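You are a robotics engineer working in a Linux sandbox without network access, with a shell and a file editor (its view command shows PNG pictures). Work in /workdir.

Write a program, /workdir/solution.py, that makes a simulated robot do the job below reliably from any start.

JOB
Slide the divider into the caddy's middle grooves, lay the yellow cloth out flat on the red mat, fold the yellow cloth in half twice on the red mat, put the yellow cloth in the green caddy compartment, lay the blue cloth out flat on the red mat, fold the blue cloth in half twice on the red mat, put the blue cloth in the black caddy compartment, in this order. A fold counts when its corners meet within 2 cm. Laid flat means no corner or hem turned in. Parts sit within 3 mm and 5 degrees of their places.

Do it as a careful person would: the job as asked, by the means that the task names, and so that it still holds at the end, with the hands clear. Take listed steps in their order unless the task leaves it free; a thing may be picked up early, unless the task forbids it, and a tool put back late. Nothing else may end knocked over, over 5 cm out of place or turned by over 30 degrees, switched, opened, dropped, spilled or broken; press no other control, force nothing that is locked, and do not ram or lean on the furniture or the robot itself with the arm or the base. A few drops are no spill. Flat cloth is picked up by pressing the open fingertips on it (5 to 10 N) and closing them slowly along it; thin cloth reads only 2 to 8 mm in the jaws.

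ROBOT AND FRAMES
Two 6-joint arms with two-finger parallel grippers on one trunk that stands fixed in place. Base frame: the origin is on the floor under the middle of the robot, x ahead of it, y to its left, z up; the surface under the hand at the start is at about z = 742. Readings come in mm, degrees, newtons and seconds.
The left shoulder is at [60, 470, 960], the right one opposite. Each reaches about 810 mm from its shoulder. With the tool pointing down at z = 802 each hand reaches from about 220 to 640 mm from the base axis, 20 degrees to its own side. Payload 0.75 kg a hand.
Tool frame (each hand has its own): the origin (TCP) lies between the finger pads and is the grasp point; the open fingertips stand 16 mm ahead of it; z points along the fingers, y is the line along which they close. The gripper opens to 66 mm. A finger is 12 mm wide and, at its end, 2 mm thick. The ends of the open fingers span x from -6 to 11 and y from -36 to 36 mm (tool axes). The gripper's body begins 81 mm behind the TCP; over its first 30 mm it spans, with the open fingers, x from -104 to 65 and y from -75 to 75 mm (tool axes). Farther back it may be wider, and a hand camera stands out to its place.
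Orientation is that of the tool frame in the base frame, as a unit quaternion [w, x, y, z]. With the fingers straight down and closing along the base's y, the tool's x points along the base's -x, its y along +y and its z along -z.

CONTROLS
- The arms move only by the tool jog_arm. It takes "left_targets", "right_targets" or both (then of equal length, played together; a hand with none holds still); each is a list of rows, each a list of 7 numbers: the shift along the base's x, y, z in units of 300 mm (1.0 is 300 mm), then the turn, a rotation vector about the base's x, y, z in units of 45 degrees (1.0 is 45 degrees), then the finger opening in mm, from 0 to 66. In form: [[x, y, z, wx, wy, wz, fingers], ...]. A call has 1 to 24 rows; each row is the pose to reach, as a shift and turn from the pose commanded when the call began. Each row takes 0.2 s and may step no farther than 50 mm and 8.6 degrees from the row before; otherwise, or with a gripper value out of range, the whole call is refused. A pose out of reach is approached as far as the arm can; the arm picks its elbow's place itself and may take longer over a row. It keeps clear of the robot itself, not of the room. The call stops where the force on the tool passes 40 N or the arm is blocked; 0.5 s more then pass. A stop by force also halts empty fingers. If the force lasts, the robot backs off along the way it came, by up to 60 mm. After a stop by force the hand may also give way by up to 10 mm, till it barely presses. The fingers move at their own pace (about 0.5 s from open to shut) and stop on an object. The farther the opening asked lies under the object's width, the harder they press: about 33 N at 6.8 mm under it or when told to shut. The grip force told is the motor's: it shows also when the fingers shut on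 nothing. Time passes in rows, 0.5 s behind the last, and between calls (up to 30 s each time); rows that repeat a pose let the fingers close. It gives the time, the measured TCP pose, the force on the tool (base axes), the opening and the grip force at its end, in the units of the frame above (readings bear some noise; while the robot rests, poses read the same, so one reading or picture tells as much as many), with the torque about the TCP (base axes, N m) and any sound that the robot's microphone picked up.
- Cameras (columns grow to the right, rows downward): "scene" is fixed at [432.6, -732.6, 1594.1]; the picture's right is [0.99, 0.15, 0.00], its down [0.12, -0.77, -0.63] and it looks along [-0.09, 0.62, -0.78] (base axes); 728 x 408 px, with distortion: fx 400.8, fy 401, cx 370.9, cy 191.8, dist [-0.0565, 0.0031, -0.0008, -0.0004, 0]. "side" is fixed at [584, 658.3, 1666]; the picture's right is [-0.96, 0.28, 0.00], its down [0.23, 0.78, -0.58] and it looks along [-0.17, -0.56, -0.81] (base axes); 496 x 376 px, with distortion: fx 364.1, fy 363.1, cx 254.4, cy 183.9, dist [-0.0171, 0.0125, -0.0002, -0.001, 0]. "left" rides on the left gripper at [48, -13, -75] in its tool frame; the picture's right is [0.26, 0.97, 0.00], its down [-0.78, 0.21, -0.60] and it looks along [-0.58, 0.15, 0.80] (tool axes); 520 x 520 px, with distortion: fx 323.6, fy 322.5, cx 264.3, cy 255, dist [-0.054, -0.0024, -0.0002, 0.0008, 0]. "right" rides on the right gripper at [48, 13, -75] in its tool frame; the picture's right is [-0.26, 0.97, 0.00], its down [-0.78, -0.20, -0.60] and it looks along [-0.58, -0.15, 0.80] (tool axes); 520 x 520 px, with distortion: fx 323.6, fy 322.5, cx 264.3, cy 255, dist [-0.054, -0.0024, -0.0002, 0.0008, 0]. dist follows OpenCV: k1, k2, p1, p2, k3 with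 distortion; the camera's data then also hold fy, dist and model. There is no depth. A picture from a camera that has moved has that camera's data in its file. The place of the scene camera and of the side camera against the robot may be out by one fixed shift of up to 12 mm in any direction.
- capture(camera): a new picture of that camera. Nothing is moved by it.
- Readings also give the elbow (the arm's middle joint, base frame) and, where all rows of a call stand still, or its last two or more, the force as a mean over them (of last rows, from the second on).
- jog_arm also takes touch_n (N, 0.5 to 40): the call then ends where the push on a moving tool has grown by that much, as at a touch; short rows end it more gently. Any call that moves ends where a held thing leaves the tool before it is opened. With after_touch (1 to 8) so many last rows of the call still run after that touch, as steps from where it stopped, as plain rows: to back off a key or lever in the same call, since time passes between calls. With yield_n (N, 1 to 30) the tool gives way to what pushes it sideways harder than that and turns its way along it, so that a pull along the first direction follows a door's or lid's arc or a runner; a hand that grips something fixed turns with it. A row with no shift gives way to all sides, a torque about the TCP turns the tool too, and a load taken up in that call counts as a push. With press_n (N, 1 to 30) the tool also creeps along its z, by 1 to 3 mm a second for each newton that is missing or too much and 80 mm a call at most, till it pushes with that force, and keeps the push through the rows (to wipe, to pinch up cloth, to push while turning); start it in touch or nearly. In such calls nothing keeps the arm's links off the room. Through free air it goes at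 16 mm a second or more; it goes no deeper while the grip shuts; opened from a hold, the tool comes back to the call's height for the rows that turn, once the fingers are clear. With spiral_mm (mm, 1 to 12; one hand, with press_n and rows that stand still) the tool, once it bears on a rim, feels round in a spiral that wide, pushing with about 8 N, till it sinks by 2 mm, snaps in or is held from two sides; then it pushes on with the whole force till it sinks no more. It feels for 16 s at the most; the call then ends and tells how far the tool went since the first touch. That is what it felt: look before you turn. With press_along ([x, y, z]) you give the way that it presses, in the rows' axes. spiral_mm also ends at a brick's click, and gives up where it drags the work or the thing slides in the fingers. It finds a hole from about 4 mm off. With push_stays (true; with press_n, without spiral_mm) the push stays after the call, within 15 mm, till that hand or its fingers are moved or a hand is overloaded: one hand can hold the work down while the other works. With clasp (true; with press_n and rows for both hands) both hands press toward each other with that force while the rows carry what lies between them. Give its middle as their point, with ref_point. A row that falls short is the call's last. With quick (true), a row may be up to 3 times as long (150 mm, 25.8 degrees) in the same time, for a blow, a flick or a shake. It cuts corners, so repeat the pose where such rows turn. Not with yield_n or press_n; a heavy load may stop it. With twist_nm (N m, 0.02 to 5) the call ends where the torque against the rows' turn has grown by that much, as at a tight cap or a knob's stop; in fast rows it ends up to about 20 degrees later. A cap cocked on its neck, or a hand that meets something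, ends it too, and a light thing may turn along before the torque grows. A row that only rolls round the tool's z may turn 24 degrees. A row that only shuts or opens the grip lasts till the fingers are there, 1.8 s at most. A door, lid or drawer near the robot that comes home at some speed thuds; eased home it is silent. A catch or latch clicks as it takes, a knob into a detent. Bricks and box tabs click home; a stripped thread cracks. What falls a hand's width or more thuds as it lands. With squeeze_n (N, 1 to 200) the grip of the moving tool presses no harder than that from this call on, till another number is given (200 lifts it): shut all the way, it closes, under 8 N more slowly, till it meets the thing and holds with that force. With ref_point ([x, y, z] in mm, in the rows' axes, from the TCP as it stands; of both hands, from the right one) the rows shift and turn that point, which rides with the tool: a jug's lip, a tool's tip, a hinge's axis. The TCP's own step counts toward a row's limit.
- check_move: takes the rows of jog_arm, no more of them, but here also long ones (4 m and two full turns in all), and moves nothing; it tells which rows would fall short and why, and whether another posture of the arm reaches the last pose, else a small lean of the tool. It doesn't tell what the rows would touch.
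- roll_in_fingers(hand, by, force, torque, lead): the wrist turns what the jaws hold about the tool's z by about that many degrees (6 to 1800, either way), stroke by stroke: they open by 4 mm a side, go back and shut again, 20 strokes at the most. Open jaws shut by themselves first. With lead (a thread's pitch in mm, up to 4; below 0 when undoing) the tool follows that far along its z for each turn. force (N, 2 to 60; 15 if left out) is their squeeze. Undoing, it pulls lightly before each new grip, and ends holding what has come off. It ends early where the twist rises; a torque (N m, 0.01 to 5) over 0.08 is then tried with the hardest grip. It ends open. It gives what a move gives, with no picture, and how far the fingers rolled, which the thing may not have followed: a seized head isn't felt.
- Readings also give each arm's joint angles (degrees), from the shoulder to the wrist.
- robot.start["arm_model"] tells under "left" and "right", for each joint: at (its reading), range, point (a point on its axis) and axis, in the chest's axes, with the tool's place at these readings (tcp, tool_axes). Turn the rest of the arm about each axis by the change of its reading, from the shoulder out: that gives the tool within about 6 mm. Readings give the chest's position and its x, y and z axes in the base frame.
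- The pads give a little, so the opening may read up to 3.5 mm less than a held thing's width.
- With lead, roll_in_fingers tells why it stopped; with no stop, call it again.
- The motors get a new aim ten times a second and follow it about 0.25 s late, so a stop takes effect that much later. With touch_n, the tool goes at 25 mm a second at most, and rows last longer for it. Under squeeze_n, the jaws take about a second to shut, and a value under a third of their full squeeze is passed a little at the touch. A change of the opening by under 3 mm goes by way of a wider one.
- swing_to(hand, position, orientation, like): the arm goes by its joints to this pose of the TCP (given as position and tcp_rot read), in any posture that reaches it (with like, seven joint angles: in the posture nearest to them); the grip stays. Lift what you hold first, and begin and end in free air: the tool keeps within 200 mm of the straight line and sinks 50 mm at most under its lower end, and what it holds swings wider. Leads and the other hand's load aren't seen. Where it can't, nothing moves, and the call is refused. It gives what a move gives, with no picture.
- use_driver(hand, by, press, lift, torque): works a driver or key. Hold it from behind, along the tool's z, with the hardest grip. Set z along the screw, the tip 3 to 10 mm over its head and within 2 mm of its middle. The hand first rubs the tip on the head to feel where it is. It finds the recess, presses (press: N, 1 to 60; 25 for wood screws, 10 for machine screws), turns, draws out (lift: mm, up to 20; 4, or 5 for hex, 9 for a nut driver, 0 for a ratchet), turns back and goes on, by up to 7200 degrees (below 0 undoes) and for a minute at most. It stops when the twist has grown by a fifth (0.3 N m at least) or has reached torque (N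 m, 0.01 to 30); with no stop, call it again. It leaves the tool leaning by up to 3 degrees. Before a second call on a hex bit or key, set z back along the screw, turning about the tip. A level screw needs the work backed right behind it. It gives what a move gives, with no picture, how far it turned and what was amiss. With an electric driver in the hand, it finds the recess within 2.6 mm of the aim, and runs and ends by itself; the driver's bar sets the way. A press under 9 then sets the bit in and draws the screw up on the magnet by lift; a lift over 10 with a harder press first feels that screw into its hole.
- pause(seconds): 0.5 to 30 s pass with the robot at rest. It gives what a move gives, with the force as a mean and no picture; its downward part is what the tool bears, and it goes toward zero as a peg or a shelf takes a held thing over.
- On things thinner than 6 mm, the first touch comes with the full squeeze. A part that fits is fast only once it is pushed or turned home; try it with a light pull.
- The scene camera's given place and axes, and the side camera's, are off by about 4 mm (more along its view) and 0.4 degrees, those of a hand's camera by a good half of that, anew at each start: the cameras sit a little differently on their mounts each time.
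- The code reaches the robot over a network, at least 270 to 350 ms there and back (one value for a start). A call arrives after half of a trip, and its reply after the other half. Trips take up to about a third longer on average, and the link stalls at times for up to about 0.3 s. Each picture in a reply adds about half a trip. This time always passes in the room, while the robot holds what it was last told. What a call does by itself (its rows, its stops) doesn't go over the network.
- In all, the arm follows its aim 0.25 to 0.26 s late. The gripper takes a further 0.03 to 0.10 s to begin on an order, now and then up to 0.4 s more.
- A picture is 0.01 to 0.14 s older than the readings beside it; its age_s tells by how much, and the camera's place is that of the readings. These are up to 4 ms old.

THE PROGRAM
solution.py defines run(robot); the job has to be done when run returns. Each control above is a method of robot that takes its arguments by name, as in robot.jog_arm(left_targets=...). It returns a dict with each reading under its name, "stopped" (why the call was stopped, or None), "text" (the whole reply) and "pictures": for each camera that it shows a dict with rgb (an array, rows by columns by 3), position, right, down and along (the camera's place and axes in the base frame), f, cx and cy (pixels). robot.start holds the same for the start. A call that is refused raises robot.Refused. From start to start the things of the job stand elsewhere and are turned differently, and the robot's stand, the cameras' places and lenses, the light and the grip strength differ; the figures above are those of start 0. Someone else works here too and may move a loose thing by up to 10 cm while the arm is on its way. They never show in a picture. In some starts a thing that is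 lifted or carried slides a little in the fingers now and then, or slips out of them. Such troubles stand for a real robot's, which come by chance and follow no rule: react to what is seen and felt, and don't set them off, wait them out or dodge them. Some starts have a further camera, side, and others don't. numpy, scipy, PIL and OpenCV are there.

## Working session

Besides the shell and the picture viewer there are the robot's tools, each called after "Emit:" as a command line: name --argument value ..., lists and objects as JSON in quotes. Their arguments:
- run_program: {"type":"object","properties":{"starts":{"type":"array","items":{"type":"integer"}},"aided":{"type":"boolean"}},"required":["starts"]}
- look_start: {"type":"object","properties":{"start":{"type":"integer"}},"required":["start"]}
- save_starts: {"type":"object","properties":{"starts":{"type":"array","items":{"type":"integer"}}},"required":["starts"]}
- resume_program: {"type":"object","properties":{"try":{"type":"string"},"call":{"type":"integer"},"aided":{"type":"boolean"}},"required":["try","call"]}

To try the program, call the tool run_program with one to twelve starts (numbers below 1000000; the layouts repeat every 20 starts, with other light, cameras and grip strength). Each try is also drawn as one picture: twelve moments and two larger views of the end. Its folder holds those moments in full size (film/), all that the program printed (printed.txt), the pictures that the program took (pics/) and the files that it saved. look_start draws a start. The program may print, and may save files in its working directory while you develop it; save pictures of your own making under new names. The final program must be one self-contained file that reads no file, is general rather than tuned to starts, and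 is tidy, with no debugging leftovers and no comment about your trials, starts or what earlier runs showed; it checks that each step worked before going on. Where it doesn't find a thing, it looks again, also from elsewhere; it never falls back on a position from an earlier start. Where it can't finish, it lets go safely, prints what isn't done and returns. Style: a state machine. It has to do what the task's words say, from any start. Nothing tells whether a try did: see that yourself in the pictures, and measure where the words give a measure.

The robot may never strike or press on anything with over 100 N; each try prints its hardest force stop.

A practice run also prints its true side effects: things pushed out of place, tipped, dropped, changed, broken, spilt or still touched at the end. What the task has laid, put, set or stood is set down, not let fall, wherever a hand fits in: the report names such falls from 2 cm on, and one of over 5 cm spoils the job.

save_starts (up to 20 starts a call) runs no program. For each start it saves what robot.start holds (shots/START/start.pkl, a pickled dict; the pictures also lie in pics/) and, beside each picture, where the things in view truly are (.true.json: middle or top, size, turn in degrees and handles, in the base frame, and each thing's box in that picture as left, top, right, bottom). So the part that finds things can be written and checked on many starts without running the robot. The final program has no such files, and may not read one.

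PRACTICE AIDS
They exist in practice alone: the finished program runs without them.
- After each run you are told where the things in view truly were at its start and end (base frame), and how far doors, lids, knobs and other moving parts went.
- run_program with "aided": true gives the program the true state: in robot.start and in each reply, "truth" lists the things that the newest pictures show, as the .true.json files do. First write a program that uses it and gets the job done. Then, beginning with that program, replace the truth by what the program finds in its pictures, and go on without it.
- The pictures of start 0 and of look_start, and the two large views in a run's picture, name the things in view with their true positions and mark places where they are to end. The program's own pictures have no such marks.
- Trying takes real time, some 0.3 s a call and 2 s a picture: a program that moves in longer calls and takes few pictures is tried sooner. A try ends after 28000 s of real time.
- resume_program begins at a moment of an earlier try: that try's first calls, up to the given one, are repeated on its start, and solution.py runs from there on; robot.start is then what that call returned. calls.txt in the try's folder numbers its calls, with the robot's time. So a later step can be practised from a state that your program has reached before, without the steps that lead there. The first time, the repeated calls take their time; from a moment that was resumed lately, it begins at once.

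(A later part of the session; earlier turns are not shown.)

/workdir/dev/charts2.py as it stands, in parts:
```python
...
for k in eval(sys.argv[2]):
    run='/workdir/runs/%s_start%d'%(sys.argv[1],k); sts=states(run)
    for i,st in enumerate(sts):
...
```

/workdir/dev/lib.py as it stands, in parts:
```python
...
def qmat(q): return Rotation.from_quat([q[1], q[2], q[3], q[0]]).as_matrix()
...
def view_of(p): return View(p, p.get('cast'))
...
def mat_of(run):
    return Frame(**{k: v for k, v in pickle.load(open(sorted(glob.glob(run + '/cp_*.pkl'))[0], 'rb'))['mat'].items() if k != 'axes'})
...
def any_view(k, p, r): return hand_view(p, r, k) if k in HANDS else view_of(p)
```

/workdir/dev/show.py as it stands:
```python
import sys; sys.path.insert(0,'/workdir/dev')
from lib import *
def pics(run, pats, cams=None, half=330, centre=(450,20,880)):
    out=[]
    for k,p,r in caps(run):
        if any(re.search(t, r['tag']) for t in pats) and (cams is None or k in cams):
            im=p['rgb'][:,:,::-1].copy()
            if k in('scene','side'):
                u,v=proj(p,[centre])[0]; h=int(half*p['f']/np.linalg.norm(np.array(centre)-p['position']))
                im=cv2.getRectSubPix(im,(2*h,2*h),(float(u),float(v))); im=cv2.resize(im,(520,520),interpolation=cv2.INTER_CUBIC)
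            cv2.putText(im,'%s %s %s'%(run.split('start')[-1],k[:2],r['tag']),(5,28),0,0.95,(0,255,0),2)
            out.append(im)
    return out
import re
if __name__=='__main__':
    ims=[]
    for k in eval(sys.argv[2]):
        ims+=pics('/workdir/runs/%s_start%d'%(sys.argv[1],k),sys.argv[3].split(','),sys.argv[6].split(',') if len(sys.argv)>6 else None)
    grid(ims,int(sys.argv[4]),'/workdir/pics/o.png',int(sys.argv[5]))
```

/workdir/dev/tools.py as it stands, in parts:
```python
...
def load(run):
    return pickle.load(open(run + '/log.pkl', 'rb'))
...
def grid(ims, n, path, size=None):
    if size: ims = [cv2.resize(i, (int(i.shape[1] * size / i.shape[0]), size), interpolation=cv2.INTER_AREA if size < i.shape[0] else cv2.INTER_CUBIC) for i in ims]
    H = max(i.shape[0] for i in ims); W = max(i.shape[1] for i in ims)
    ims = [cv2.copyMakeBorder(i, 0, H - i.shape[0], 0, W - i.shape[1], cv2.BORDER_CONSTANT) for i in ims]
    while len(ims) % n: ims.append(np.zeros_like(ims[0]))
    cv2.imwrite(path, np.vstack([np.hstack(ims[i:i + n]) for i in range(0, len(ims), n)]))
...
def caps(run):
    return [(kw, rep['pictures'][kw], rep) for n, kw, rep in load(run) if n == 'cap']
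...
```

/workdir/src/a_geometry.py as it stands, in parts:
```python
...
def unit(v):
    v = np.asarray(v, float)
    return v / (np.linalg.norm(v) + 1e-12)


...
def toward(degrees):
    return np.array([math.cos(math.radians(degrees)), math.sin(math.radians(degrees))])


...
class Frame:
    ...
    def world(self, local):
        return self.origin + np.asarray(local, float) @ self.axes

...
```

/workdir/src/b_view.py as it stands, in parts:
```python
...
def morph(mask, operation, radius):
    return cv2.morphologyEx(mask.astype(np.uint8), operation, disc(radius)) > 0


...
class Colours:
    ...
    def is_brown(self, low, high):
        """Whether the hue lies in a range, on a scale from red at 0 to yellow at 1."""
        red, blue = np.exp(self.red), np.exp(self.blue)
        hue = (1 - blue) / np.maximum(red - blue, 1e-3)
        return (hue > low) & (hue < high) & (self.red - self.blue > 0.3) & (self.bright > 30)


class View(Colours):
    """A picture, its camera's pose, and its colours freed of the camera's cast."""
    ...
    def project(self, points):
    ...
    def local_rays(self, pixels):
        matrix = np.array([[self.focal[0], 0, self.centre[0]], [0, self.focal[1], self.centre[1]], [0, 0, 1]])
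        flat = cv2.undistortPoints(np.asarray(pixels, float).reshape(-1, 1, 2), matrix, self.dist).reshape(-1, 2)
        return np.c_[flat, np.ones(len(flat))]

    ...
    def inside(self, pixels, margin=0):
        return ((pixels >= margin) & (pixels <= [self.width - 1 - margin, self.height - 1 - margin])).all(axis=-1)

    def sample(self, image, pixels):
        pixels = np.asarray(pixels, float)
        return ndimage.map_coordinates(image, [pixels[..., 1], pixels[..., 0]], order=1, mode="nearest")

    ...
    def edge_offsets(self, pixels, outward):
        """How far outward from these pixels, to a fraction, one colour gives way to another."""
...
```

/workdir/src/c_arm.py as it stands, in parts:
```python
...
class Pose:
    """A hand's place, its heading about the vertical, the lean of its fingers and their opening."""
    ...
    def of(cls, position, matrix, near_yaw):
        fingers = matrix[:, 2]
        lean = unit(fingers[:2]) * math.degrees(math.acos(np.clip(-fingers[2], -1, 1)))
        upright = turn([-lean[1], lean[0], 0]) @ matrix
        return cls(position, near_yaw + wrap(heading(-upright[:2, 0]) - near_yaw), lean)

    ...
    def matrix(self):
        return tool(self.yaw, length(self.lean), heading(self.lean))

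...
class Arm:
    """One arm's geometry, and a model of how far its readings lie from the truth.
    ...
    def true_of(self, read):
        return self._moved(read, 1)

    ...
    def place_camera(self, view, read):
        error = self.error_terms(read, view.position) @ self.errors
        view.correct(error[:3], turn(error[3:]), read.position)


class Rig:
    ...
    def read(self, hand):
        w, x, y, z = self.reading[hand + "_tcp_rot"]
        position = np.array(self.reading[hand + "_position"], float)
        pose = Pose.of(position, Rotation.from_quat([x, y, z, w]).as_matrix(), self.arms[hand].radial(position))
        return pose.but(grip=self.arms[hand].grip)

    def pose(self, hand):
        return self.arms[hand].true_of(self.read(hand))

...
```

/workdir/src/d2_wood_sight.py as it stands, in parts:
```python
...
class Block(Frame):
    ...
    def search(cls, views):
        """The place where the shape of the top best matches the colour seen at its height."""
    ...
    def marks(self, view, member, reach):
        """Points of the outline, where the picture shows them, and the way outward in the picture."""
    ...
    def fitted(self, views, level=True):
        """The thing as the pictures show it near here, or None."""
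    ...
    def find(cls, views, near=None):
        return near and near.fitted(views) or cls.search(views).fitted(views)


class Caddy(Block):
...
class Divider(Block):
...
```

```bash
cd /workdir/runs; cut -c1-210 015_start103/trace.txt | sed -n '6,200p' | grep -v calibrate; echo; tail -n 9 015_start109/trace.txt | cut -c1-260
```

```text
#18 d:find1 see_caddy t=20.5 n6   | r tip[ 398.  -401.6 1055.4] aim[ 402.5 -403.6 1044.7] yaw89 lean[  0. -14.] F[ 1. -0.  3.] o65.9 g0
#20 d:find1 see_caddy t=24.8 n14   | r tip[ 330.5 -297.1 1060.9] aim[ 330.5 -287.3 1065.1] yaw0 lean[-19.  -1.] F[-6. -3. -4.] o65.9 g0
#23 d:find1 survey.survey t=31.0 n13   | r tip[ 313.5 -198.2  956.3] aim[ 312.3 -199.6  954.2] yaw83 lean[ -3. -15.] F[-0. -1.  2.] o65.9 g0
#25 d:find1 survey.survey t=33.4 n5   | r tip[ 302.5 -298.7  941. ] aim[ 301.9 -298.6  943.1] yaw84 lean[ 2. 19.] F[4. 2. 1.] o65.9 g0
SURVEY [ 311.1 -229.4   -5.6   -0.9   -0.3] caddy [ 407.7 -387.9   -0.1   -0.3   -0. ] divider [308.0, -247.0, 770.0] y-6.0 t0 wooden caddy [405.0, -405.0, 761.0] y-90.0 t0 slotted rest [308.0, -247.0, 749.0] y
== d:find1 -> grasp t=33 real=64 
#27 d:grasp1  t=37.9 n14   | r tip[ 305.2 -233.8  857.3] aim[ 309.1 -229.4  857.9] yaw-6 lean[ 0. -2.] F[-4. -4. -0.] o65.9 g0
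#29 d:grasp1 <genexpr> t=39.9 n3   | r tip[ 312.2 -223.4  808.2] aim[ 309.1 -229.5  802.9] yaw-6 lean[1. 0.] F[1. 2. 3.] o36.3 g0
#30 d:grasp1 <genexpr> t=41.4 n2   | r tip[ 309.4 -230.   781.6] aim[ 309.2 -229.5  781.9] yaw-6 lean[ 0. -0.] F[1. 1. 2.] o36.3 g0
#31 d:grasp1 <genexpr> t=42.4 n1   | r tip[ 308.  -229.2  772.5] aim[ 309.2 -229.5  773. ] yaw-6 lean[-0.  0.] F[0. 1. 3.] o36.3 g0
#32 d:grasp1 <genexpr> t=43.5 n1   | r tip[ 308.8 -229.7  767.5] aim[ 309.2 -229.5  768. ] yaw-6 lean[-0.  0.] F[0. 1. 2.] o36.3 g0
#33 d:grasp1  t=45.1 n2   | r tip[ 309.2 -230.1  767.1] aim[ 308.8 -229.7  767.5] yaw-6 lean[-0. -0.] F[ 0. -0.  4.] o5.1 g24
== d:grasp1 -> carry t=45 real=76 
#34 d:carry1  t=46.6 n3   | r tip[ 303.  -237.   792.7] aim[ 309.3 -230.4  801.9] yaw-6 lean[-1. -1.] F[-1.  0. -5.] o5.1 g25
      TRUE divider [302.0, -254.0, 795.0] y-5.0 t1 wooden caddy [405.0, -405.0, 761.0] y-90.0 t0 slotted rest [307.0, -250.0, 749.0] y-5.0 t0 tcp [ 305.3 -236.8  808.7]
#36 d:carry1  t=51.3 n16   | r tip[ 407.8 -372.4  838.8] aim[ 407.6 -379.2  832.9] yaw89 lean[-2.  1.] F[-7. -1. -0.] o5.1 g24
      TRUE divider [404.0, -386.0, 842.0] y90.0 t3 wooden caddy [405.0, -405.0, 761.0] y-90.0 t0 slotted rest [307.0, -250.0, 749.0] y-5.0 t0 tcp [ 408.4 -370.7  854.8]
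== d:carry1 -> insert t=51 real=88 
#38 d:insert1  t=53.1 n2   | r tip[ 412.  -386.8  836.3] aim[ 407.6 -387.6  838.6] yaw90 lean[-0.  7.] F[ 7.  2. -2.] o5.1 g24
#39 d:insert1  t=54.2 n1   | r tip[ 407.1 -389.   831.6] aim[ 407.6 -389.6  831.6] yaw90 lean[0. 7.] F[ 7.  2. -3.] o5.1 g24
#40 d:insert1  t=55.3 n1   | r tip[ 408.6 -390.2  830.9] aim[ 407.6 -390.1  825.6] yaw90 lean[1. 7.] F[2. 1. 2.] o5.1 g24
#41 d:insert1  t=56.4 n1   | r tip[ 408.3 -391.2  821.9] aim[ 407.6 -390.1  820.6] yaw90 lean[0. 7.] F[1. 0. 2.] o5.1 g24
      TRUE divider [404.0, -405.0, 825.0] y90.0 t7 wooden caddy [405.0, -405.0, 761.0] y-90.0 t0 slotted rest [307.0, -250.0, 749.0] y-5.0 t0 tcp [ 408.2 -391.2  838. ]
#43 d:insert1  t=58.6 n4   | r tip[ 408.1 -392.1  801.1] aim[ 407.5 -390.1  800.7] yaw89 lean[0. 7.] F[2. 1. 3.] o5.1 g24
      TRUE divider [404.0, -406.0, 804.0] y90.0 t7 wooden caddy [405.0, -405.0, 761.0] y-90.0 t0 slotted rest [307.0, -250.0, 749.0] y-5.0 t0 tcp [ 408.1 -392.   817.2]
#45 d:insert1  t=60.4 n2   | r tip[ 406.5 -393.7  799.3] aim[ 407.5 -398.6  799.7] yaw90 lean[0. 7.] F[2. 1. 2.] o5.1 g24
      TRUE divider [403.0, -408.0, 802.0] y91.0 t7 wooden caddy [405.0, -405.0, 761.0] y-90.0 t0 slotted rest [307.0, -250.0, 749.0] y-5.0 t0 tcp [ 406.5 -393.7  815.4]
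#47 d:insert1  t=62.8 n5   | r tip[ 406.7 -394.1  784.3] aim[ 407.6 -391.3  782.9] yaw90 lean[-0.  1.] F[-5. -0.  6.] o5.1 g24
      TRUE divider [403.0, -407.0, 789.0] y90.0 t11 wooden caddy [404.0, -407.0, 761.0] y-90.0 t0 slotted rest [307.0, -250.0, 749.0] y-5.0 t0 tcp [ 406.8 -392.3  800.3]
#49 d:insert1  t=66.7 n12   | r tip[ 407.1 -394.2  784.2] aim[ 406.7 -394.1  784.3] yaw90 lean[-0.  0.] F[-6. -2.  9.] o5.1 g24
#50 d:insert1  t=68.5 n5   | r tip[ 402.  -396.2  843.4] aim[ 407.  -394.2  853.9] yaw90 lean[-2. -0.] F[-1. -0. -4.] o30.0 g0
== d:insert1 -> check t=68 real=113 
#51 d:check1 survey.survey t=72.2 n14   | r tip[ 444.5 -385.8  957.1] aim[ 440.2 -387.7  954.1] yaw1 lean[-17.  -2.] F[-8. -1. -2.] o65.9 g0
#53 d:check1 survey.survey t=74.8 n6   | r tip[ 345.6 -390.2  947.9] aim[ 340.5 -387.5  943.1] yaw-1 lean[20.  0.] F[5. 0. 2.] o65.9 g0
SURVEY None caddy [ 407.7 -387.9   -0.1   -0.3   -0. ] divider [403.0, -407.0, 789.0] y90.0 t11 wooden caddy [404.0, -407.0, 761.0] y-90.0 t0 slotted rest [307.0, -250.0, 749.0] y-5.0 t0 (np.float64(99.71160951
== d:check1 -> done t=75 real=124 

#29 d:grasp1 <genexpr> t=40.8 n3   | r tip[ 353.7 -245.2  808.8] aim[ 352.4 -249.3  804. ] yaw1 lean[0. 0.] F[0. 1. 3.] o36.5 g0
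#30 d:grasp1 <genexpr> t=42.1 n2   | r tip[ 353.  -248.8  783.1] aim[ 352.4 -249.3  783. ] yaw1 lean[ 0. -0.] F[0. 1. 2.] o36.5 g0
#31 d:grasp1 <genexpr> t=43.1 n1   | r tip[ 351.9 -249.7  772.9] aim[ 352.4 -249.3  774. ] yaw1 lean[-0. -0.] F[-0.  1.  2.] o36.5 g0
#32 d:grasp1 <genexpr> t=44.2 n1   | r tip[ 353.3 -249.5  769.3] aim[ 352.4 -249.3  769. ] yaw1 lean[0. 0.] F[0. 1. 4.] o36.5 g0
#33 d:grasp1  t=45.6 n2   | r tip[ 352.6 -249.5  768.7] aim[ 353.3 -249.5  769.3] yaw1 lean[0. 0.] F[-2. -0.  3.] o4.7 g32
== d:grasp1 -> carry t=46 real=75 
#34 d:carry1  t=47.1 n3   | r tip[ 346.6 -254.8  793.3] aim[ 352.7 -249.9  803.5] yaw1 lean[-1. -1.] F[ 0. -0. -4.] o6.2 g0
      TRUE divider [349.0, -267.0, 787.0] y1.0 t2 wooden caddy [405.0, -405.0, 761.0] y-90.0 t0 slotted rest [354.0, -265.0, 749.0] y1.0 t0 tcp [ 349.  -254.5  809.3]
== d:carry1 -> done t=47 real=79 
```

```bash
cd /workdir/dev; cat > dv3.py <<'E'
from lib import *
import sys
for run in sorted(glob.glob('/workdir/runs/%s_start*'%sys.argv[1])):
    out=[]; cad=None
    for l in open(run+'/trace.txt'):
        m=re.search(r'caddy \[(.*?)\]',l)
        if l.startswith('SURVEY') and cad is None: cad=np.array(m.group(1).split(),float); c0=np.array(eval(re.search(r'wooden caddy (\[.*?\])',l).group(1))) if 'wooden' in l else None
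        m=re.search(r'TRUE divider (\[.*?\]) y(\S+) t(\S+) wooden caddy (\[.*?\]) y(\S+).*tcp \[(.*)\]',l)
        if m:
            d=np.array(eval(m.group(1))); c=np.array(eval(m.group(4))); t=np.array(m.group(6).split(),float)
            if d[2]<832: out.append('(%2d %2d %d y%d t%-2s|c%d %d|r%4.1f %4.1f)'%(*(d-c)[:2],d[2],float(m.group(2)),m.group(3),*(c-(c0 if c0 is not None else c))[:2],*(t[:2]-cad[:2])))
    print(run[-3:],*out[1:])
E
python3 dv3.py 015; rm -f ../pics/o.png; python3 show.py 015 "[103,105]" "insert.*held,check" 6 320 right
```

```text
100 ( 1 -2 829 y90 t7 |c0 0|r 1.3 -6.3) ( 0 -2 805 y90 t7 |c0 0|r 0.2 -6.0) (-2 -2 802 y91 t7 |c0 0|r-1.4 -6.6) (-1  0 784 y90 t1 |c-3 -7|r-3.5 -9.7) ( 0  0 771 y90 t0 |c-3 -7|r-6.5 -10.0)
101 ( 1  0 825 y90 t7 |c0 0|r 1.0 -1.8) ( 0  0 802 y90 t7 |c0 0|r-0.2 -2.5) (-1 -3 802 y90 t7 |c0 0|r-0.6 -4.8) ( 0 -1 786 y90 t1 |c-1 -4|r-1.0 -5.4)
102 ( 2 -3 827 y90 t7 |c0 0|r 1.2 -3.6) ( 0 -3 806 y90 t7 |c0 0|r-0.5 -3.2) (-1 -2 803 y91 t7 |c0 -1|r-1.2 -3.2) ( 0 -1 784 y90 t0 |c-2 -9|r-2.3 -8.6)
103 (-1  0 825 y90 t7 |c0 0|r 0.5 -3.3) (-1 -1 804 y90 t7 |c0 0|r 0.4 -4.1) (-2 -3 802 y91 t7 |c0 0|r-1.2 -5.8) (-1  0 789 y90 t11|c-1 -2|r-0.9 -4.4)
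104 (-1 -2 824 y90 t7 |c0 0|r-0.2 -3.9) ( 0 -3 804 y90 t7 |c0 0|r 0.5 -4.5) (-2 -3 801 y90 t7 |c-1 -2|r-2.0 -6.5) ( 0 -1 783 y89 t0 |c-4 -10|r-3.3 -11.2) ( 1 -1 771 y89 t0 |c-4 -10|r-6.8 -13.3)
105 (-2 18 825 y90 t3 |c0 0|r 0.7 16.2) (-1  2 805 y90 t6 |c0 0|r-0.5 -2.5) ( 0  3 789 y90 t11|c0 0|r 1.3 -3.5) ( 1  3 789 y90 t11|c0 0|r 1.5 -3.7) ( 1  2 789 y90 t11|c0 0|r 2.2 -5.3)
106 ( 1  0 828 y90 t7 |c0 0|r 1.2 -2.9) ( 0 -1 824 y90 t7 |c0 0|r 0.4 -4.1) ( 0 -2 803 y90 t7 |c0 0|r 0.3 -3.9) (-2 -3 802 y91 t7 |c0 0|r-1.4 -5.2) ( 0  0 786 y90 t1 |c-3 -5|r-2.8 -6.0)
107 (-3 -2 822 y90 t7 |c0 0|r-0.7 -4.2) ( 0 -1 804 y90 t6 |c0 0|r 0.1 -4.0) (-2 -3 803 y91 t7 |c0 0|r-0.8 -5.0) ( 0 -1 785 y90 t0 |c-2 -4|r-1.6 -5.7)
108 ( 0  1 814 y90 t7 |c0 0|r 0.0 -3.4) ( 0  1 793 y90 t8 |c0 0|r 1.0 -4.3) (-1 -1 792 y90 t9 |c0 0|r-0.3 -5.9) ( 0  0 788 y90 t11|c0 0|r 0.6 -5.2)
109
110 ( 1 -1 825 y90 t7 |c0 0|r 1.1 -2.5) ( 0 -1 805 y90 t7 |c0 0|r 0.7 -2.9) (-1 -3 802 y90 t7 |c0 -2|r-0.6 -6.4) (-1 -1 784 y89 t0 |c-2 -8|r-2.2 -8.7)
111 ( 0 -1 804 y90 t7 |c0 0|r 0.6 -3.9) (-2 -3 802 y91 t7 |c0 0|r-0.3 -5.0) (-1 -1 785 y90 t0 |c-4 -9|r-3.6 -10.6) ( 1 -1 771 y90 t0 |c-4 -9|r-7.3 -12.3)
```

View /workdir/pics/o.png

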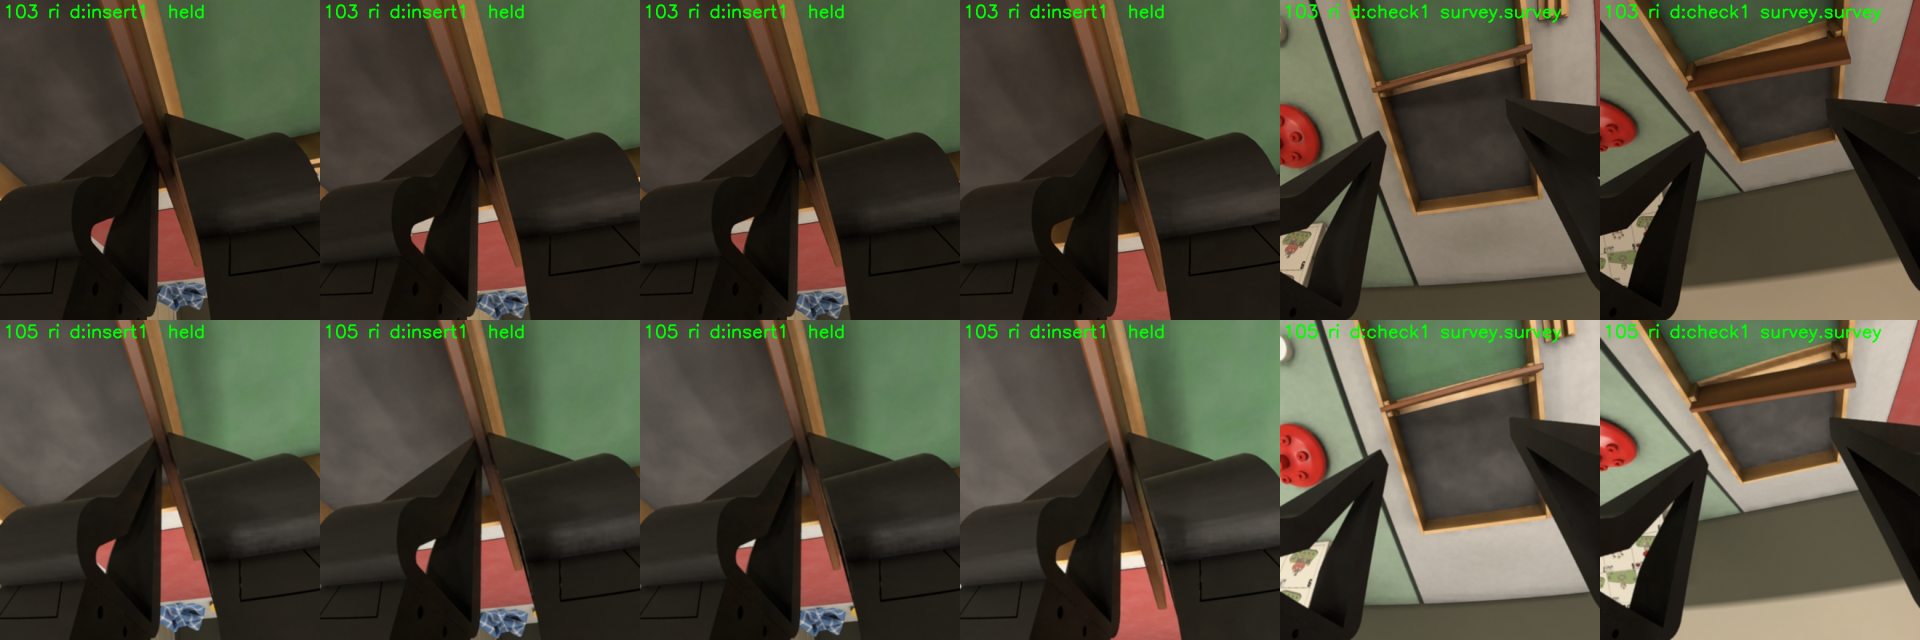

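```bash
cd /workdir/runs; for k in 105 108; do grep -E "grasp1  |carry|insert|TRUE" 015_start$k/trace.txt | sed 's/wooden caddy.*tcp/tcp/' | cut -c1-200 | sed -n '2,16p'; echo; done; cd ../dev; python3 - <<'E'
from lib import *
for k,ns in ((109,(34,)),(105,(34,36)),(108,(34,36))):
    for n,kw,rep in load('/workdir/runs/015_start%d'%k):
        if n=='jog_arm' and 'carry' in rep['tag']: print(k,rep['n'],rep['text'][:420].replace('\n',' | '))
E
```

```text
#33 d:grasp1  t=44.6 n2   | r tip[ 321.7 -248.   767.7] aim[ 322.  -248.1  767.9] yaw1 lean[-0. -0.] F[-1. -1.  2.] o5.0 g28
== d:grasp1 -> carry t=45 real=73 
#34 d:carry1  t=46.0 n3   | r tip[ 316.5 -252.4  793. ] aim[ 321.6 -248.1  802.6] yaw2 lean[-2. -1.] F[-1.  0. -4.] o5.0 g28
      TRUE divider [306.0, -259.0, 796.0] y2.0 t1 tcp [ 318.9 -252.1  809. ]
#36 d:carry1  t=50.4 n15   | r tip[ 417.9 -383.4  841. ] aim[ 417.7 -389.7  833.6] yaw90 lean[-3.  1.] F[-6. -1.  0.] o5.0 g28
      TRUE divider [403.0, -387.0, 825.0] y90.0 t3 tcp [ 418.6 -381.7  857. ]
== d:carry1 -> insert t=50 real=84 
#38 d:insert1  t=52.1 n2   | r tip[ 420.9 -398.3  835.2] aim[ 417.8 -398.2  839.3] yaw90 lean[-0.  7.] F[ 7.  2. -2.] o5.0 g28
#39 d:insert1  t=53.1 n1   | r tip[ 417.6 -399.1  833.4] aim[ 417.8 -400.2  832.3] yaw90 lean[0. 7.] F[ 6.  2. -3.] o5.0 g28
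#40 d:insert1  t=54.2 n1   | r tip[ 419.1 -401.   831.1] aim[ 417.8 -400.7  826.3] yaw90 lean[1. 7.] F[2. 1. 1.] o5.0 g28
#41 d:insert1  t=55.2 n1   | r tip[ 417.5 -400.4  821.7] aim[ 417.8 -400.7  821.3] yaw90 lean[0. 7.] F[1. 1. 1.] o5.0 g28
      TRUE divider [404.0, -403.0, 805.0] y90.0 t6 tcp [ 417.4 -400.4  837.8]
#43 d:insert1  t=57.1 n3   | r tip[ 419.2 -401.5  804.3] aim[ 417.8 -400.7  801.3] yaw90 lean[0. 7.] F[0. 1. 6.] o5.0 g28
      TRUE divider [405.0, -402.0, 789.0] y90.0 t11 tcp [ 419.2 -401.4  820.4]
#45 d:insert1  t=58.9 n2   | r tip[ 419.6 -401.6  804. ] aim[ 417.8 -409.2  800.3] yaw90 lean[1. 7.] F[-1.  4. 14.] o5.0 g28

#33 d:grasp1  t=44.8 n2   | r tip[ 318.7 -252.5  768.4] aim[ 318.3 -252.8  768.3] yaw-8 lean[-0. -0.] F[-3. -2.  2.] o4.8 g33
== d:grasp1 -> carry t=45 real=70 
#34 d:carry1  t=46.2 n3   | r tip[ 315.7 -254.6  794.8] aim[ 318.6 -252.9  803.2] yaw-8 lean[-1. -1.] F[-1.  0. -5.] o5.1 g32
      TRUE divider [323.0, -251.0, 787.0] y-8.0 t2 tcp [ 318.  -254.6  810.7]
#36 d:carry1  t=50.9 n16   | r tip[ 403.  -394.9  842.4] aim[ 401.2 -400.5  834.1] yaw90 lean[-3.  1.] F[-5.  0. -0.] o4.6 g33
      TRUE divider [406.0, -388.0, 834.0] y90.0 t4 tcp [ 403.8 -393.3  858.4]
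== d:carry1 -> insert t=51 real=83 
#38 d:insert1  t=52.7 n2   | r tip[ 403.5 -409.2  837.1] aim[ 401.2 -408.9  839.8] yaw90 lean[-0.  7.] F[ 6.  2. -3.] o4.6 g33
#39 d:insert1  t=53.8 n1   | r tip[ 400.6 -409.6  833.1] aim[ 401.2 -410.9  832.8] yaw90 lean[0. 7.] F[ 6.  1. -1.] o4.6 g33
#40 d:insert1  t=54.8 n1   | r tip[ 402.9 -411.5  832. ] aim[ 401.2 -411.4  826.8] yaw90 lean[1. 7.] F[2. 1. 1.] o4.6 g33
#41 d:insert1  t=55.8 n1   | r tip[ 401.5 -412.2  822.9] aim[ 401.2 -411.4  821.8] yaw90 lean[-0.  7.] F[1. 0. 2.] o4.6 g33
      TRUE divider [405.0, -404.0, 814.0] y90.0 t7 tcp [ 401.6 -412.2  839. ]
#43 d:insert1  t=57.8 n3   | r tip[ 402.6 -413.2  801.6] aim[ 401.2 -411.4  801.9] yaw90 lean[0. 7.] F[ 1. -1.  4.] o4.6 g33
      TRUE divider [405.0, -404.0, 793.0] y90.0 t8 tcp [ 402.6 -413.1  817.7]
#45 d:insert1  t=59.5 n2   | r tip[ 401.4 -414.7  800.1] aim[ 401.1 -419.9  800.9] yaw90 lean[0. 7.] F[2. 1. 1.] o4.6 g33

109 34 clock: 47.1 | left_position: [289.8, 201.5, 1086.0] | left_tcp_rot: [-0.023, 0.519, 0.854, -0.003] | left_contact_force: [1.9, -1.5, 0.3] | left_ft_torque: [-0.03, 0.02, -0.04] | left_opening: 65.9 | left_gripper_force: 0.1 | left_joint angles: [48.8, 0.7, 0.0, 84.3, 1.1, 97.5, -13.7] | left_elbow: [100.0, 421.2, 1259.8] | right_position: [349.1, -269.7, 810.3] | right_tcp_rot: [-0.025, -0.011, 1.0, -0.001] | right_contact_force: [0.3, -0
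105 34 clock: 46.0 | left_position: [292.3, 202.0, 1085.4] | left_tcp_rot: [-0.003, 0.494, 0.869, 0.016] | left_contact_force: [2.3, -1.0, 0.5] | left_ft_torque: [-0.01, 0.01, -0.03] | left_opening: 65.9 | left_gripper_force: 0.1 | left_joint angles: [50.0, -0.1, 0.0, 85.3, -1.7, 95.8, -9.4] | left_elbow: [100.6, 424.3, 1260.3] | right_position: [305.5, -259.0, 809.3] | right_tcp_rot: [-0.007, -0.029, 0.999, -0.016] | right_contact_force: [-0.6,
105 36 clock: 50.4 | left_position: [292.1, 202.0, 1085.6] | left_tcp_rot: [-0.003, 0.494, 0.869, 0.016] | left_contact_force: [0.7, -1.5, 0.8] | left_ft_torque: [-0.05, -0.01, -0.06] | left_opening: 65.9 | left_gripper_force: 0.1 | left_joint angles: [50.1, -0.1, 0.0, 85.3, -1.7, 95.8, -9.4] | left_elbow: [100.6, 424.3, 1260.3] | right_position: [404.7, -389.1, 857.1] | right_tcp_rot: [0.014, 0.715, -0.699, -0.015] | right_contact_force: [-6.1,
108 34 clock: 46.2 | left_position: [299.7, 207.2, 1085.4] | left_tcp_rot: [-0.017, 0.545, 0.837, 0.045] | left_contact_force: [1.5, -1.5, 0.6] | left_ft_torque: [0.01, 0.0, -0.02] | left_opening: 66.0 | left_gripper_force: 0.0 | left_joint angles: [50.1, 1.7, 0.0, 83.4, -4.5, 98.4, -16.6] | left_elbow: [105.0, 416.9, 1262.5] | right_position: [321.7, -250.0, 809.4] | right_tcp_rot: [0.004, 0.044, 0.999, -0.019] | right_contact_force: [-0.9, 0.3
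108 36 clock: 50.9 | left_position: [299.6, 207.2, 1085.6] | left_tcp_rot: [-0.016, 0.545, 0.837, 0.045] | left_contact_force: [1.1, -1.6, 0.7] | left_ft_torque: [-0.01, -0.01, -0.01] | left_opening: 66.0 | left_gripper_force: 0.0 | left_joint angles: [50.1, 1.7, 0.0, 83.4, -4.5, 98.4, -16.6] | left_elbow: [105.0, 416.9, 1262.5] | right_position: [407.3, -390.1, 856.7] | right_tcp_rot: [0.019, 0.719, -0.695, -0.008] | right_contact_force: [-5.1,
```

```bash
cd /workdir/dev; cat > dv4.py <<'E'
from lib import *
import sys
def top_line(v, pos, M, draw=None):
    xs=np.r_[np.arange(44,14,-2.),np.arange(-25,-80,-4.)]
    zs=np.arange(-40,22,0.5)
    loc=np.stack(np.broadcast_arrays(xs[:,None],-3.0,zs[None,:]),axis=-1)
    px=v.project(pos+loc.reshape(-1,3)@M.T).reshape(len(xs),len(zs),2)
    return xs,zs,px
ims=[]
for k in (103,105,108,109,100,104):
    run='/workdir/runs/015_start%d'%k
    for kk,p,r in [c for c in caps(run) if 'held' in c[2]['tag']][:4:1 if k!=103 else 1]:
        v=view_of(p); rd=r['reading']; raw=View(dict(p, **p['raw']))
        b=v.is_brown(*Divider.HUES)
        im=p['rgb'][:,:,::-1].copy(); im=np.clip(im*1.5,0,255).astype(np.uint8)
        e=b^morph(b,cv2.MORPH_ERODE,1); im[e]=(0,255,0)
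        ims.append(im[:,130:390])
grid(ims[:20],10,'/workdir/pics/o.png',390)
E
rm -f ../pics/o.png; python3 dv4.py
```

```text
(no output)
```

View /workdir/pics/o.png

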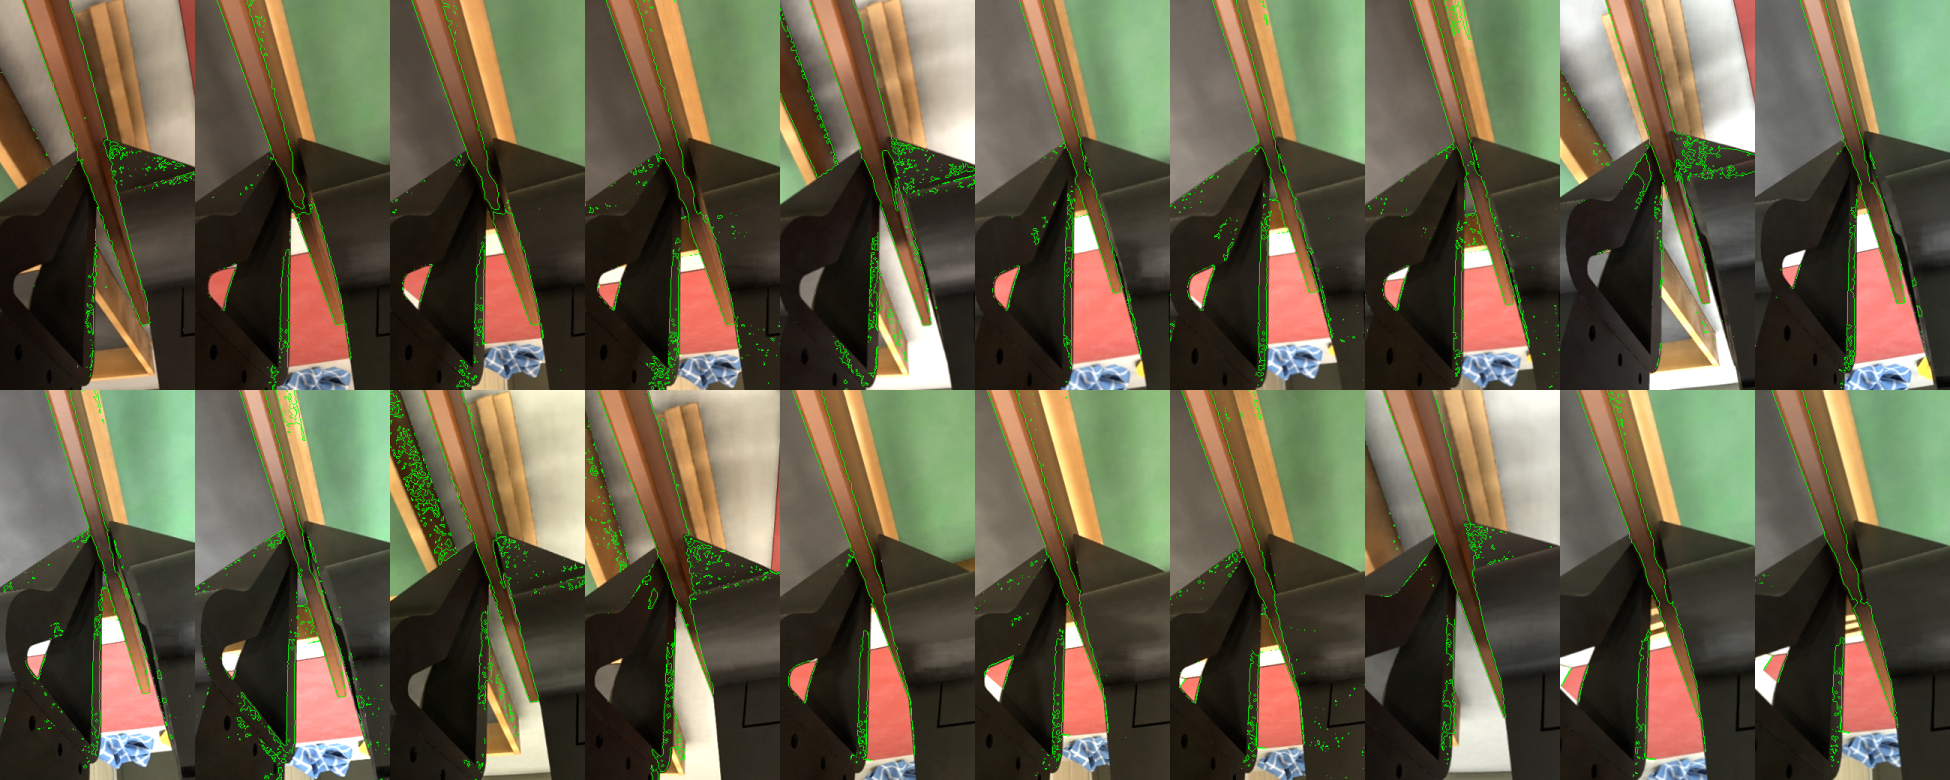

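```bash
cd /workdir; cat >> src/d2_wood_sight.py <<'E'

    @classmethod
    def in_fingers(cls, view, pose):
        """How far a held divider's top lies ahead of the TCP and how it slopes, from the hand's picture, or None."""
        spots = np.stack(np.broadcast_arrays(np.arange(18.0, 46)[:, None], -cls.HALF[1], np.arange(-32, 24, 0.5)), axis=-1)
        line = view.project(pose.position + spots.reshape(-1, 3) @ pose.matrix.T).reshape(*spots.shape[:2], 2)
        member = view.sample(view.is_brown(*cls.HUES).astype(np.float32), line)
        rise = ndimage.correlate1d(member, np.repeat([-1, 0, 1], [12, 1, 12]), axis=1, mode="nearest") / 12
        found = (rise.max(axis=1) > 0.8) & view.inside(line, 2).all(axis=1)
        if found.sum() < 12:
            return None
        edge = line[found, rise[found].argmax(axis=1)]
        outward = unit(line[0, 0] - line[0, -1]) * np.ones_like(edge)
        rays = view.local_rays(edge + view.edge_offsets(edge, outward)[:, None] * outward) @ view.axes @ pose.matrix
        camera = (view.position - pose.position) @ pose.matrix
        x, _, z = (camera - rays * (camera[1] + cls.HALF[1]) / rays[:, 1:2]).T
        slope, level = np.polyfit(x, z, 1)
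        return (level, math.degrees(math.atan(slope))) if np.std(z - slope * x) < 1 else None
E
cd dev; cat > dv4.py <<'E'
from lib import *
import sys
for run in sorted(glob.glob('/workdir/runs/%s_start*'%sys.argv[1])):
    cp=pickle.load(open(run+'/cp_start.pkl','rb')); arm=Arm.__new__(Arm); arm.__dict__=cp['arms']['right']; out=[]
    for kk,p,r in [c for c in caps(run) if 'held' in c[2]['tag']]:
        rd=r['reading']; pos=np.array(rd['right_position']); read=Pose.of(pos,qmat(rd['right_tcp_rot']),45)
        v=View(dict(p,**p['raw']),p['cast']); arm.place_camera(v,read); pose=arm.true_of(read)
        T={t['name']:t for t in r['truth']}['divider']
        f=Divider.in_fingers(v,pose); tl=pose.lean@toward(pose.yaw)
        out.append('%s/(%.0f,%.0f)'%('None' if f is None else '%.1f,%.1f'%f, (pose.position[2]-T['centre'][2])/math.cos(math.radians(tl))-25, T['tilt']-abs(tl)))
    print(run[-3:],*out)
E
python3 dv4.py 015
```

```text
100 -11.3,0.5/(-11,-0) -10.4,-0.3/(-11,2) -9.8,1.7/(-11,1) -10.8,1.7/(-11,1) None/(-11,1) -10.4,0.9/(-11,0) 12.6,2.0/(47,-1)
101 -4.1,0.2/(-11,1) -9.8,-1.1/(-10,1) -7.0,-0.3/(-9,-0) None/(-9,-0) -7.1,-1.3/(-10,-0) None/(-9,0)
102 -13.3,-0.1/(-12,-0) -16.7,-0.1/(-13,2) -14.5,-0.2/(-13,0) None/(-13,0) None/(-13,0) None/(-12,-0)
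103 -7.9,-1.3/(-11,-0) -9.6,-2.2/(-12,2) -5.3,-1.9/(-12,-0) -7.4,-2.0/(-12,0) -6.8,-1.6/(-11,-0) -8.5,5.9/(-14,11)
104 -15.9,1.2/(-14,0) -8.5,-0.8/(-14,3) -11.9,-0.7/(-14,0) -10.2,0.3/(-13,-0) -11.1,-0.9/(-13,0) -9.6,-1.4/(-13,0) None/(-14,-0) 13.1,1.9/(44,-1)
105 -7.7,-0.4/(-12,-1) 11.4,-0.2/(7,2) 13.0,-2.3/(8,-1) 11.0,2.1/(7,4) 12.5,2.5/(7,4) None/(-9,11)
106 -8.7,-0.5/(-10,0) -4.7,-2.6/(-10,1) -2.9,-1.7/(-10,-0) -3.0,-1.8/(-10,0) -2.1,-1.5/(-11,0) None/(-11,-0) -1.9,0.1/(-11,1)
107 -7.6,-0.7/(-11,-0) -11.9,-0.9/(-11,2) -0.6,-0.2/(-10,0) -8.0,-1.4/(-11,-1) -7.6,-1.9/(-11,0) -8.0,-0.9/(-11,-1)
108 None/(-1,1) 4.2,-0.7/(0,3) 8.9,-1.0/(1,-0) None/(0,1) 10.2,-2.2/(-0,2) 1.0,8.0/(-3,11)
109 2.2,-4.3/(-3,1)
110 -9.8,0.6/(-12,1) -4.5,0.7/(-12,2) -3.8,0.4/(-11,0) -4.8,0.5/(-11,-0) -4.1,-1.1/(-11,-0) None/(-11,-0)
111 None/(-11,1) -7.5,-0.2/(-12,2) -6.5,-0.1/(-11,-0) -5.7,-1.2/(-11,-0) -6.8,0.2/(-11,-0) 15.4,-0.4/(46,-1)
```

```bash
cd /workdir; python3 - <<'E'
p='src/d2_wood_sight.py'; s=open(p).read()
s=s[:s.index('    @classmethod\n    def in_fingers')]+'''    @classmethod
    def in_fingers(cls, view, pose):
        """How far a held divider's top lies ahead of the TCP and how it slopes, by its width in the picture, or None."""
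        spots = np.stack(np.broadcast_arrays(np.arange(18.0, 46, 0.5)[:, None], np.arange(-14, 13, 0.2), -10), axis=-1)
        line = view.project(pose.position + spots.reshape(-1, 3) @ pose.matrix.T).reshape(*spots.shape[:2], 2)
        brown = view.sample(view.is_brown(*cls.HUES).astype(np.float32), line)
        step = np.repeat([-1, 0, 1], [6, 1, 6]) / 6
        first = ndimage.correlate1d(brown, step, axis=1).argmax(axis=1)
        beyond = np.arange(line.shape[1]) - first[:, None]
        darkening = -ndimage.correlate1d(view.sample(view.bright, line), step, axis=1)
        second = np.argmax(darkening * (beyond > 14) * (beyond < 46), axis=1)
        across = unit(line[0, -1] - line[0, 0]) * np.ones((len(line), 1))
        rays = []
        for place in (first, second):
            edge = line[np.arange(len(line)), place]
            ray = view.local_rays(edge + view.edge_offsets(edge, across)[:, None] * across) @ view.axes @ pose.matrix
            rays.append(ray / ray[:, 2:])
        depth = 2 * cls.HALF[1] / np.maximum(rays[1][:, 1] - rays[0][:, 1], 0.01)
        x, _, z = ((view.position - pose.position) @ pose.matrix + depth[:, None] * rays[0]).T
        good = (np.abs(z - np.median(z)) < 4) & (np.abs(z) < 35)
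        if good.mean() < 0.6:
            return None
        slope, level = np.polyfit(x[good], z[good], 1)
        return float(np.median(z)), math.degrees(math.atan(slope))
'''
open(p,'w').write(s)
E
cd dev; python3 dv4.py 015
```

```text
100 6.0,4.2/(-11,-0) 3.3,6.7/(-11,2) 6.9,-1.0/(-11,1) 5.6,-2.2/(-11,1) 5.3,1.0/(-11,1) 1.6,4.2/(-11,0) -30.3,2.7/(47,-1)
101 4.0,0.9/(-11,1) 5.3,-1.9/(-10,1) 7.9,-0.9/(-9,-0) 7.0,-1.0/(-9,-0) 7.1,-1.2/(-10,-0) 1.8,-5.0/(-9,0)
102 0.5,-1.5/(-12,-0) -1.1,-2.6/(-13,2) 2.6,-0.6/(-13,0) 2.1,-1.0/(-13,0) 2.7,-0.5/(-13,0) -3.6,-1.5/(-12,-0)
103 1.6,5.7/(-11,-0) 1.0,-5.7/(-12,2) 4.7,-3.2/(-12,-0) 3.3,-2.8/(-12,0) 4.4,-2.4/(-11,-0) 6.2,6.2/(-14,11)
104 2.2,4.6/(-14,0) 0.5,-6.1/(-14,3) 4.3,-3.0/(-14,0) 4.3,-3.3/(-13,-0) 2.9,-2.5/(-13,0) 4.0,-2.5/(-13,0) -1.1,-4.9/(-14,-0) -29.2,1.9/(44,-1)
105 3.2,-1.8/(-12,-1) None/(7,2) 25.6,-1.3/(8,-1) 26.1,2.9/(7,4) 26.4,-1.1/(7,4) 12.2,6.1/(-9,11)
106 5.8,1.8/(-10,0) 4.9,2.3/(-10,1) 7.3,1.9/(-10,-0) 6.9,0.7/(-10,0) 6.3,-0.8/(-11,0) 6.2,-0.9/(-11,-0) 1.1,-2.6/(-11,1)
107 3.7,1.7/(-11,-0) 1.6,-1.1/(-11,2) 6.1,-3.4/(-10,0) 4.0,-4.1/(-11,-1) 3.1,-5.2/(-11,0) -1.8,-1.2/(-11,-1)
108 16.5,5.3/(-1,1) 15.8,2.8/(0,3) 19.0,-1.5/(1,-0) 17.7,0.5/(0,1) 17.4,1.1/(-0,2) 18.7,10.5/(-3,11)
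109 10.0,5.1/(-3,1)
110 2.2,8.1/(-12,1) None/(-12,2) 6.3,-0.9/(-11,0) 4.8,-6.4/(-11,-0) 6.4,-4.1/(-11,-0) -0.0,-5.0/(-11,-0)
111 3.5,9.6/(-11,1) 3.5,-2.4/(-12,2) 6.1,-0.9/(-11,-0) 5.3,0.2/(-11,-0) 2.3,0.9/(-11,-0) -29.2,1.9/(46,-1)
```

```bash
cd /workdir/dev; cat > dv5.py <<'E'
from lib import *
import sys
ims=[]
for k in eval(sys.argv[2]):
    run='/workdir/runs/%s_start%d'%(sys.argv[1],k); mat=mat_of(run)
    vs=[any_view(kk,p,r) for kk,p,r in caps(run) if 'check' in r['tag']][:2]
    if not vs: continue
    c0=Caddy([*mat.world([5,-405]),0,0,0]); c=Caddy.find(vs,c0)
    d0=Divider([*(c or c0).origin,90,0,0]); d1=d0.fitted(vs[:1]); d=d0.fitted(vs,level=False)
    print(k,c and c.numbers-c0.numbers,d1 and d1.numbers-d0.numbers,d and d.numbers-d0.numbers)
    for v in vs:
        im=np.clip(v.rgb[:,:,::-1]*1.3,0,255).astype(np.uint8); b=v.is_brown(*Divider.HUES); im2=im.copy(); im2[b]=(255,0,255)
        for e in (d or d0).marks(v,b.astype(np.float32),5)[1]: cv2.circle(im,tuple(e.round().astype(int)),1,(0,255,0),-1)
        ims.append(np.vstack([im[30:180,100:440],im2[30:180,100:440]]))
grid(ims[:8],4,'/workdir/pics/o.png',400)
E
rm -f ../pics/o.png; python3 dv5.py 015 "range(100,112)"
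```

```text
100 None None None
101 None None None
102 None None None
103 None None None
104 None None None
105 None None None
106 None None None
107 None None None
108 None None None
110 None None None
111 None None None
```

View /workdir/pics/o.png

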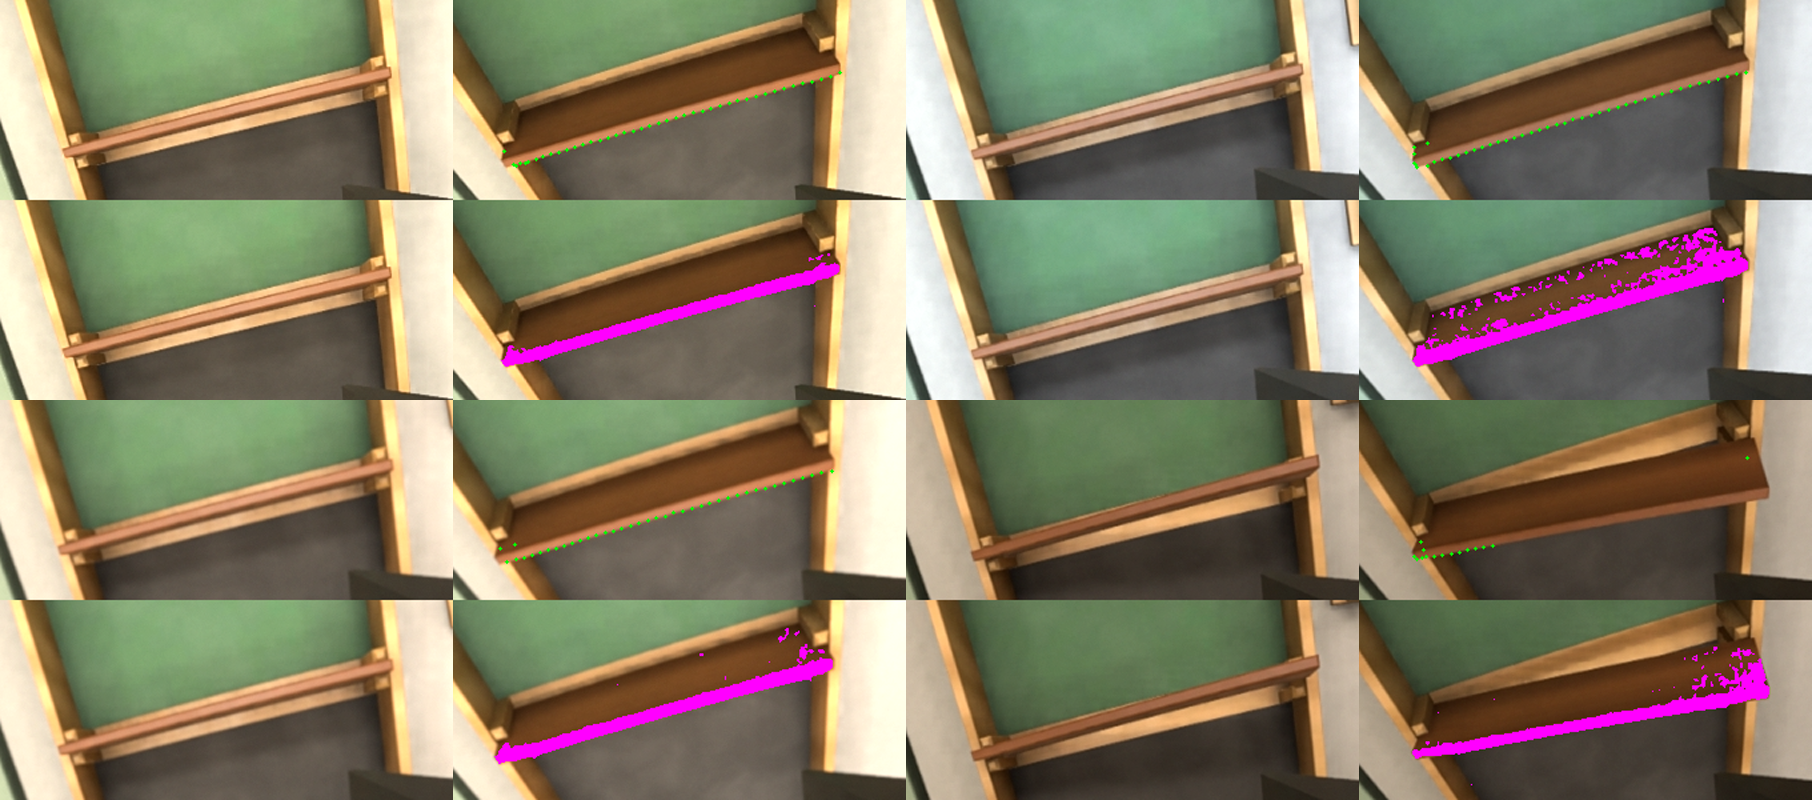

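```bash
cd /workdir/dev; python3 - <<'E'
from lib import *
for run in ('015_start100','015_start103','013_start1'):
    for cam in ('right','scene'):
        print(run,cam,*['%s'%(p['cast']*100).round().astype(int) for k,p,r in caps('/workdir/runs/'+run) if k==cam and 'cast' in p][:22])
E
```

```text
015_start100 right [  3 -11] [  3 -12] [  3 -11] [  3 -12] [  3 -12] [  3 -12] [  3 -12] [  3 -12] [  2 -11] [  3 -12] [  3 -12] [  1 -11] [ -1 -11] [ -1 -11] [ -1 -11] [ -1 -11] [  1 -11] [ 48 -20] [  5 -12]
015_start100 scene [ 4 -9]
015_start103 right [  9 -12] [  8 -12] [  8 -12] [  8 -11] [  8 -12] [  8 -11] [  8 -12] [  8 -12] [  7 -11] [  8 -12] [  9 -12] [  4 -11] [  3 -11] [  2 -11] [  2 -11] [  2 -11] [ 52 -20] [ 11 -12]
015_start103 scene [ 3 -9]
013_start1 right [-12   3] [-12   3] [-11   3] [-11   3] [-12   3] [-12   3] [-11   3] [-11   3] [-11   3] [-11   3] [-11   3] [-11   3] [-10   3] [-11   3] [-11   3] [-11   3] [-11   3] [-10   3] [-11   3]
013_start1 scene [-2 -5] [-2 -5] [-2 -5] [-2 -5] [-2 -5] [-2 -5]
```

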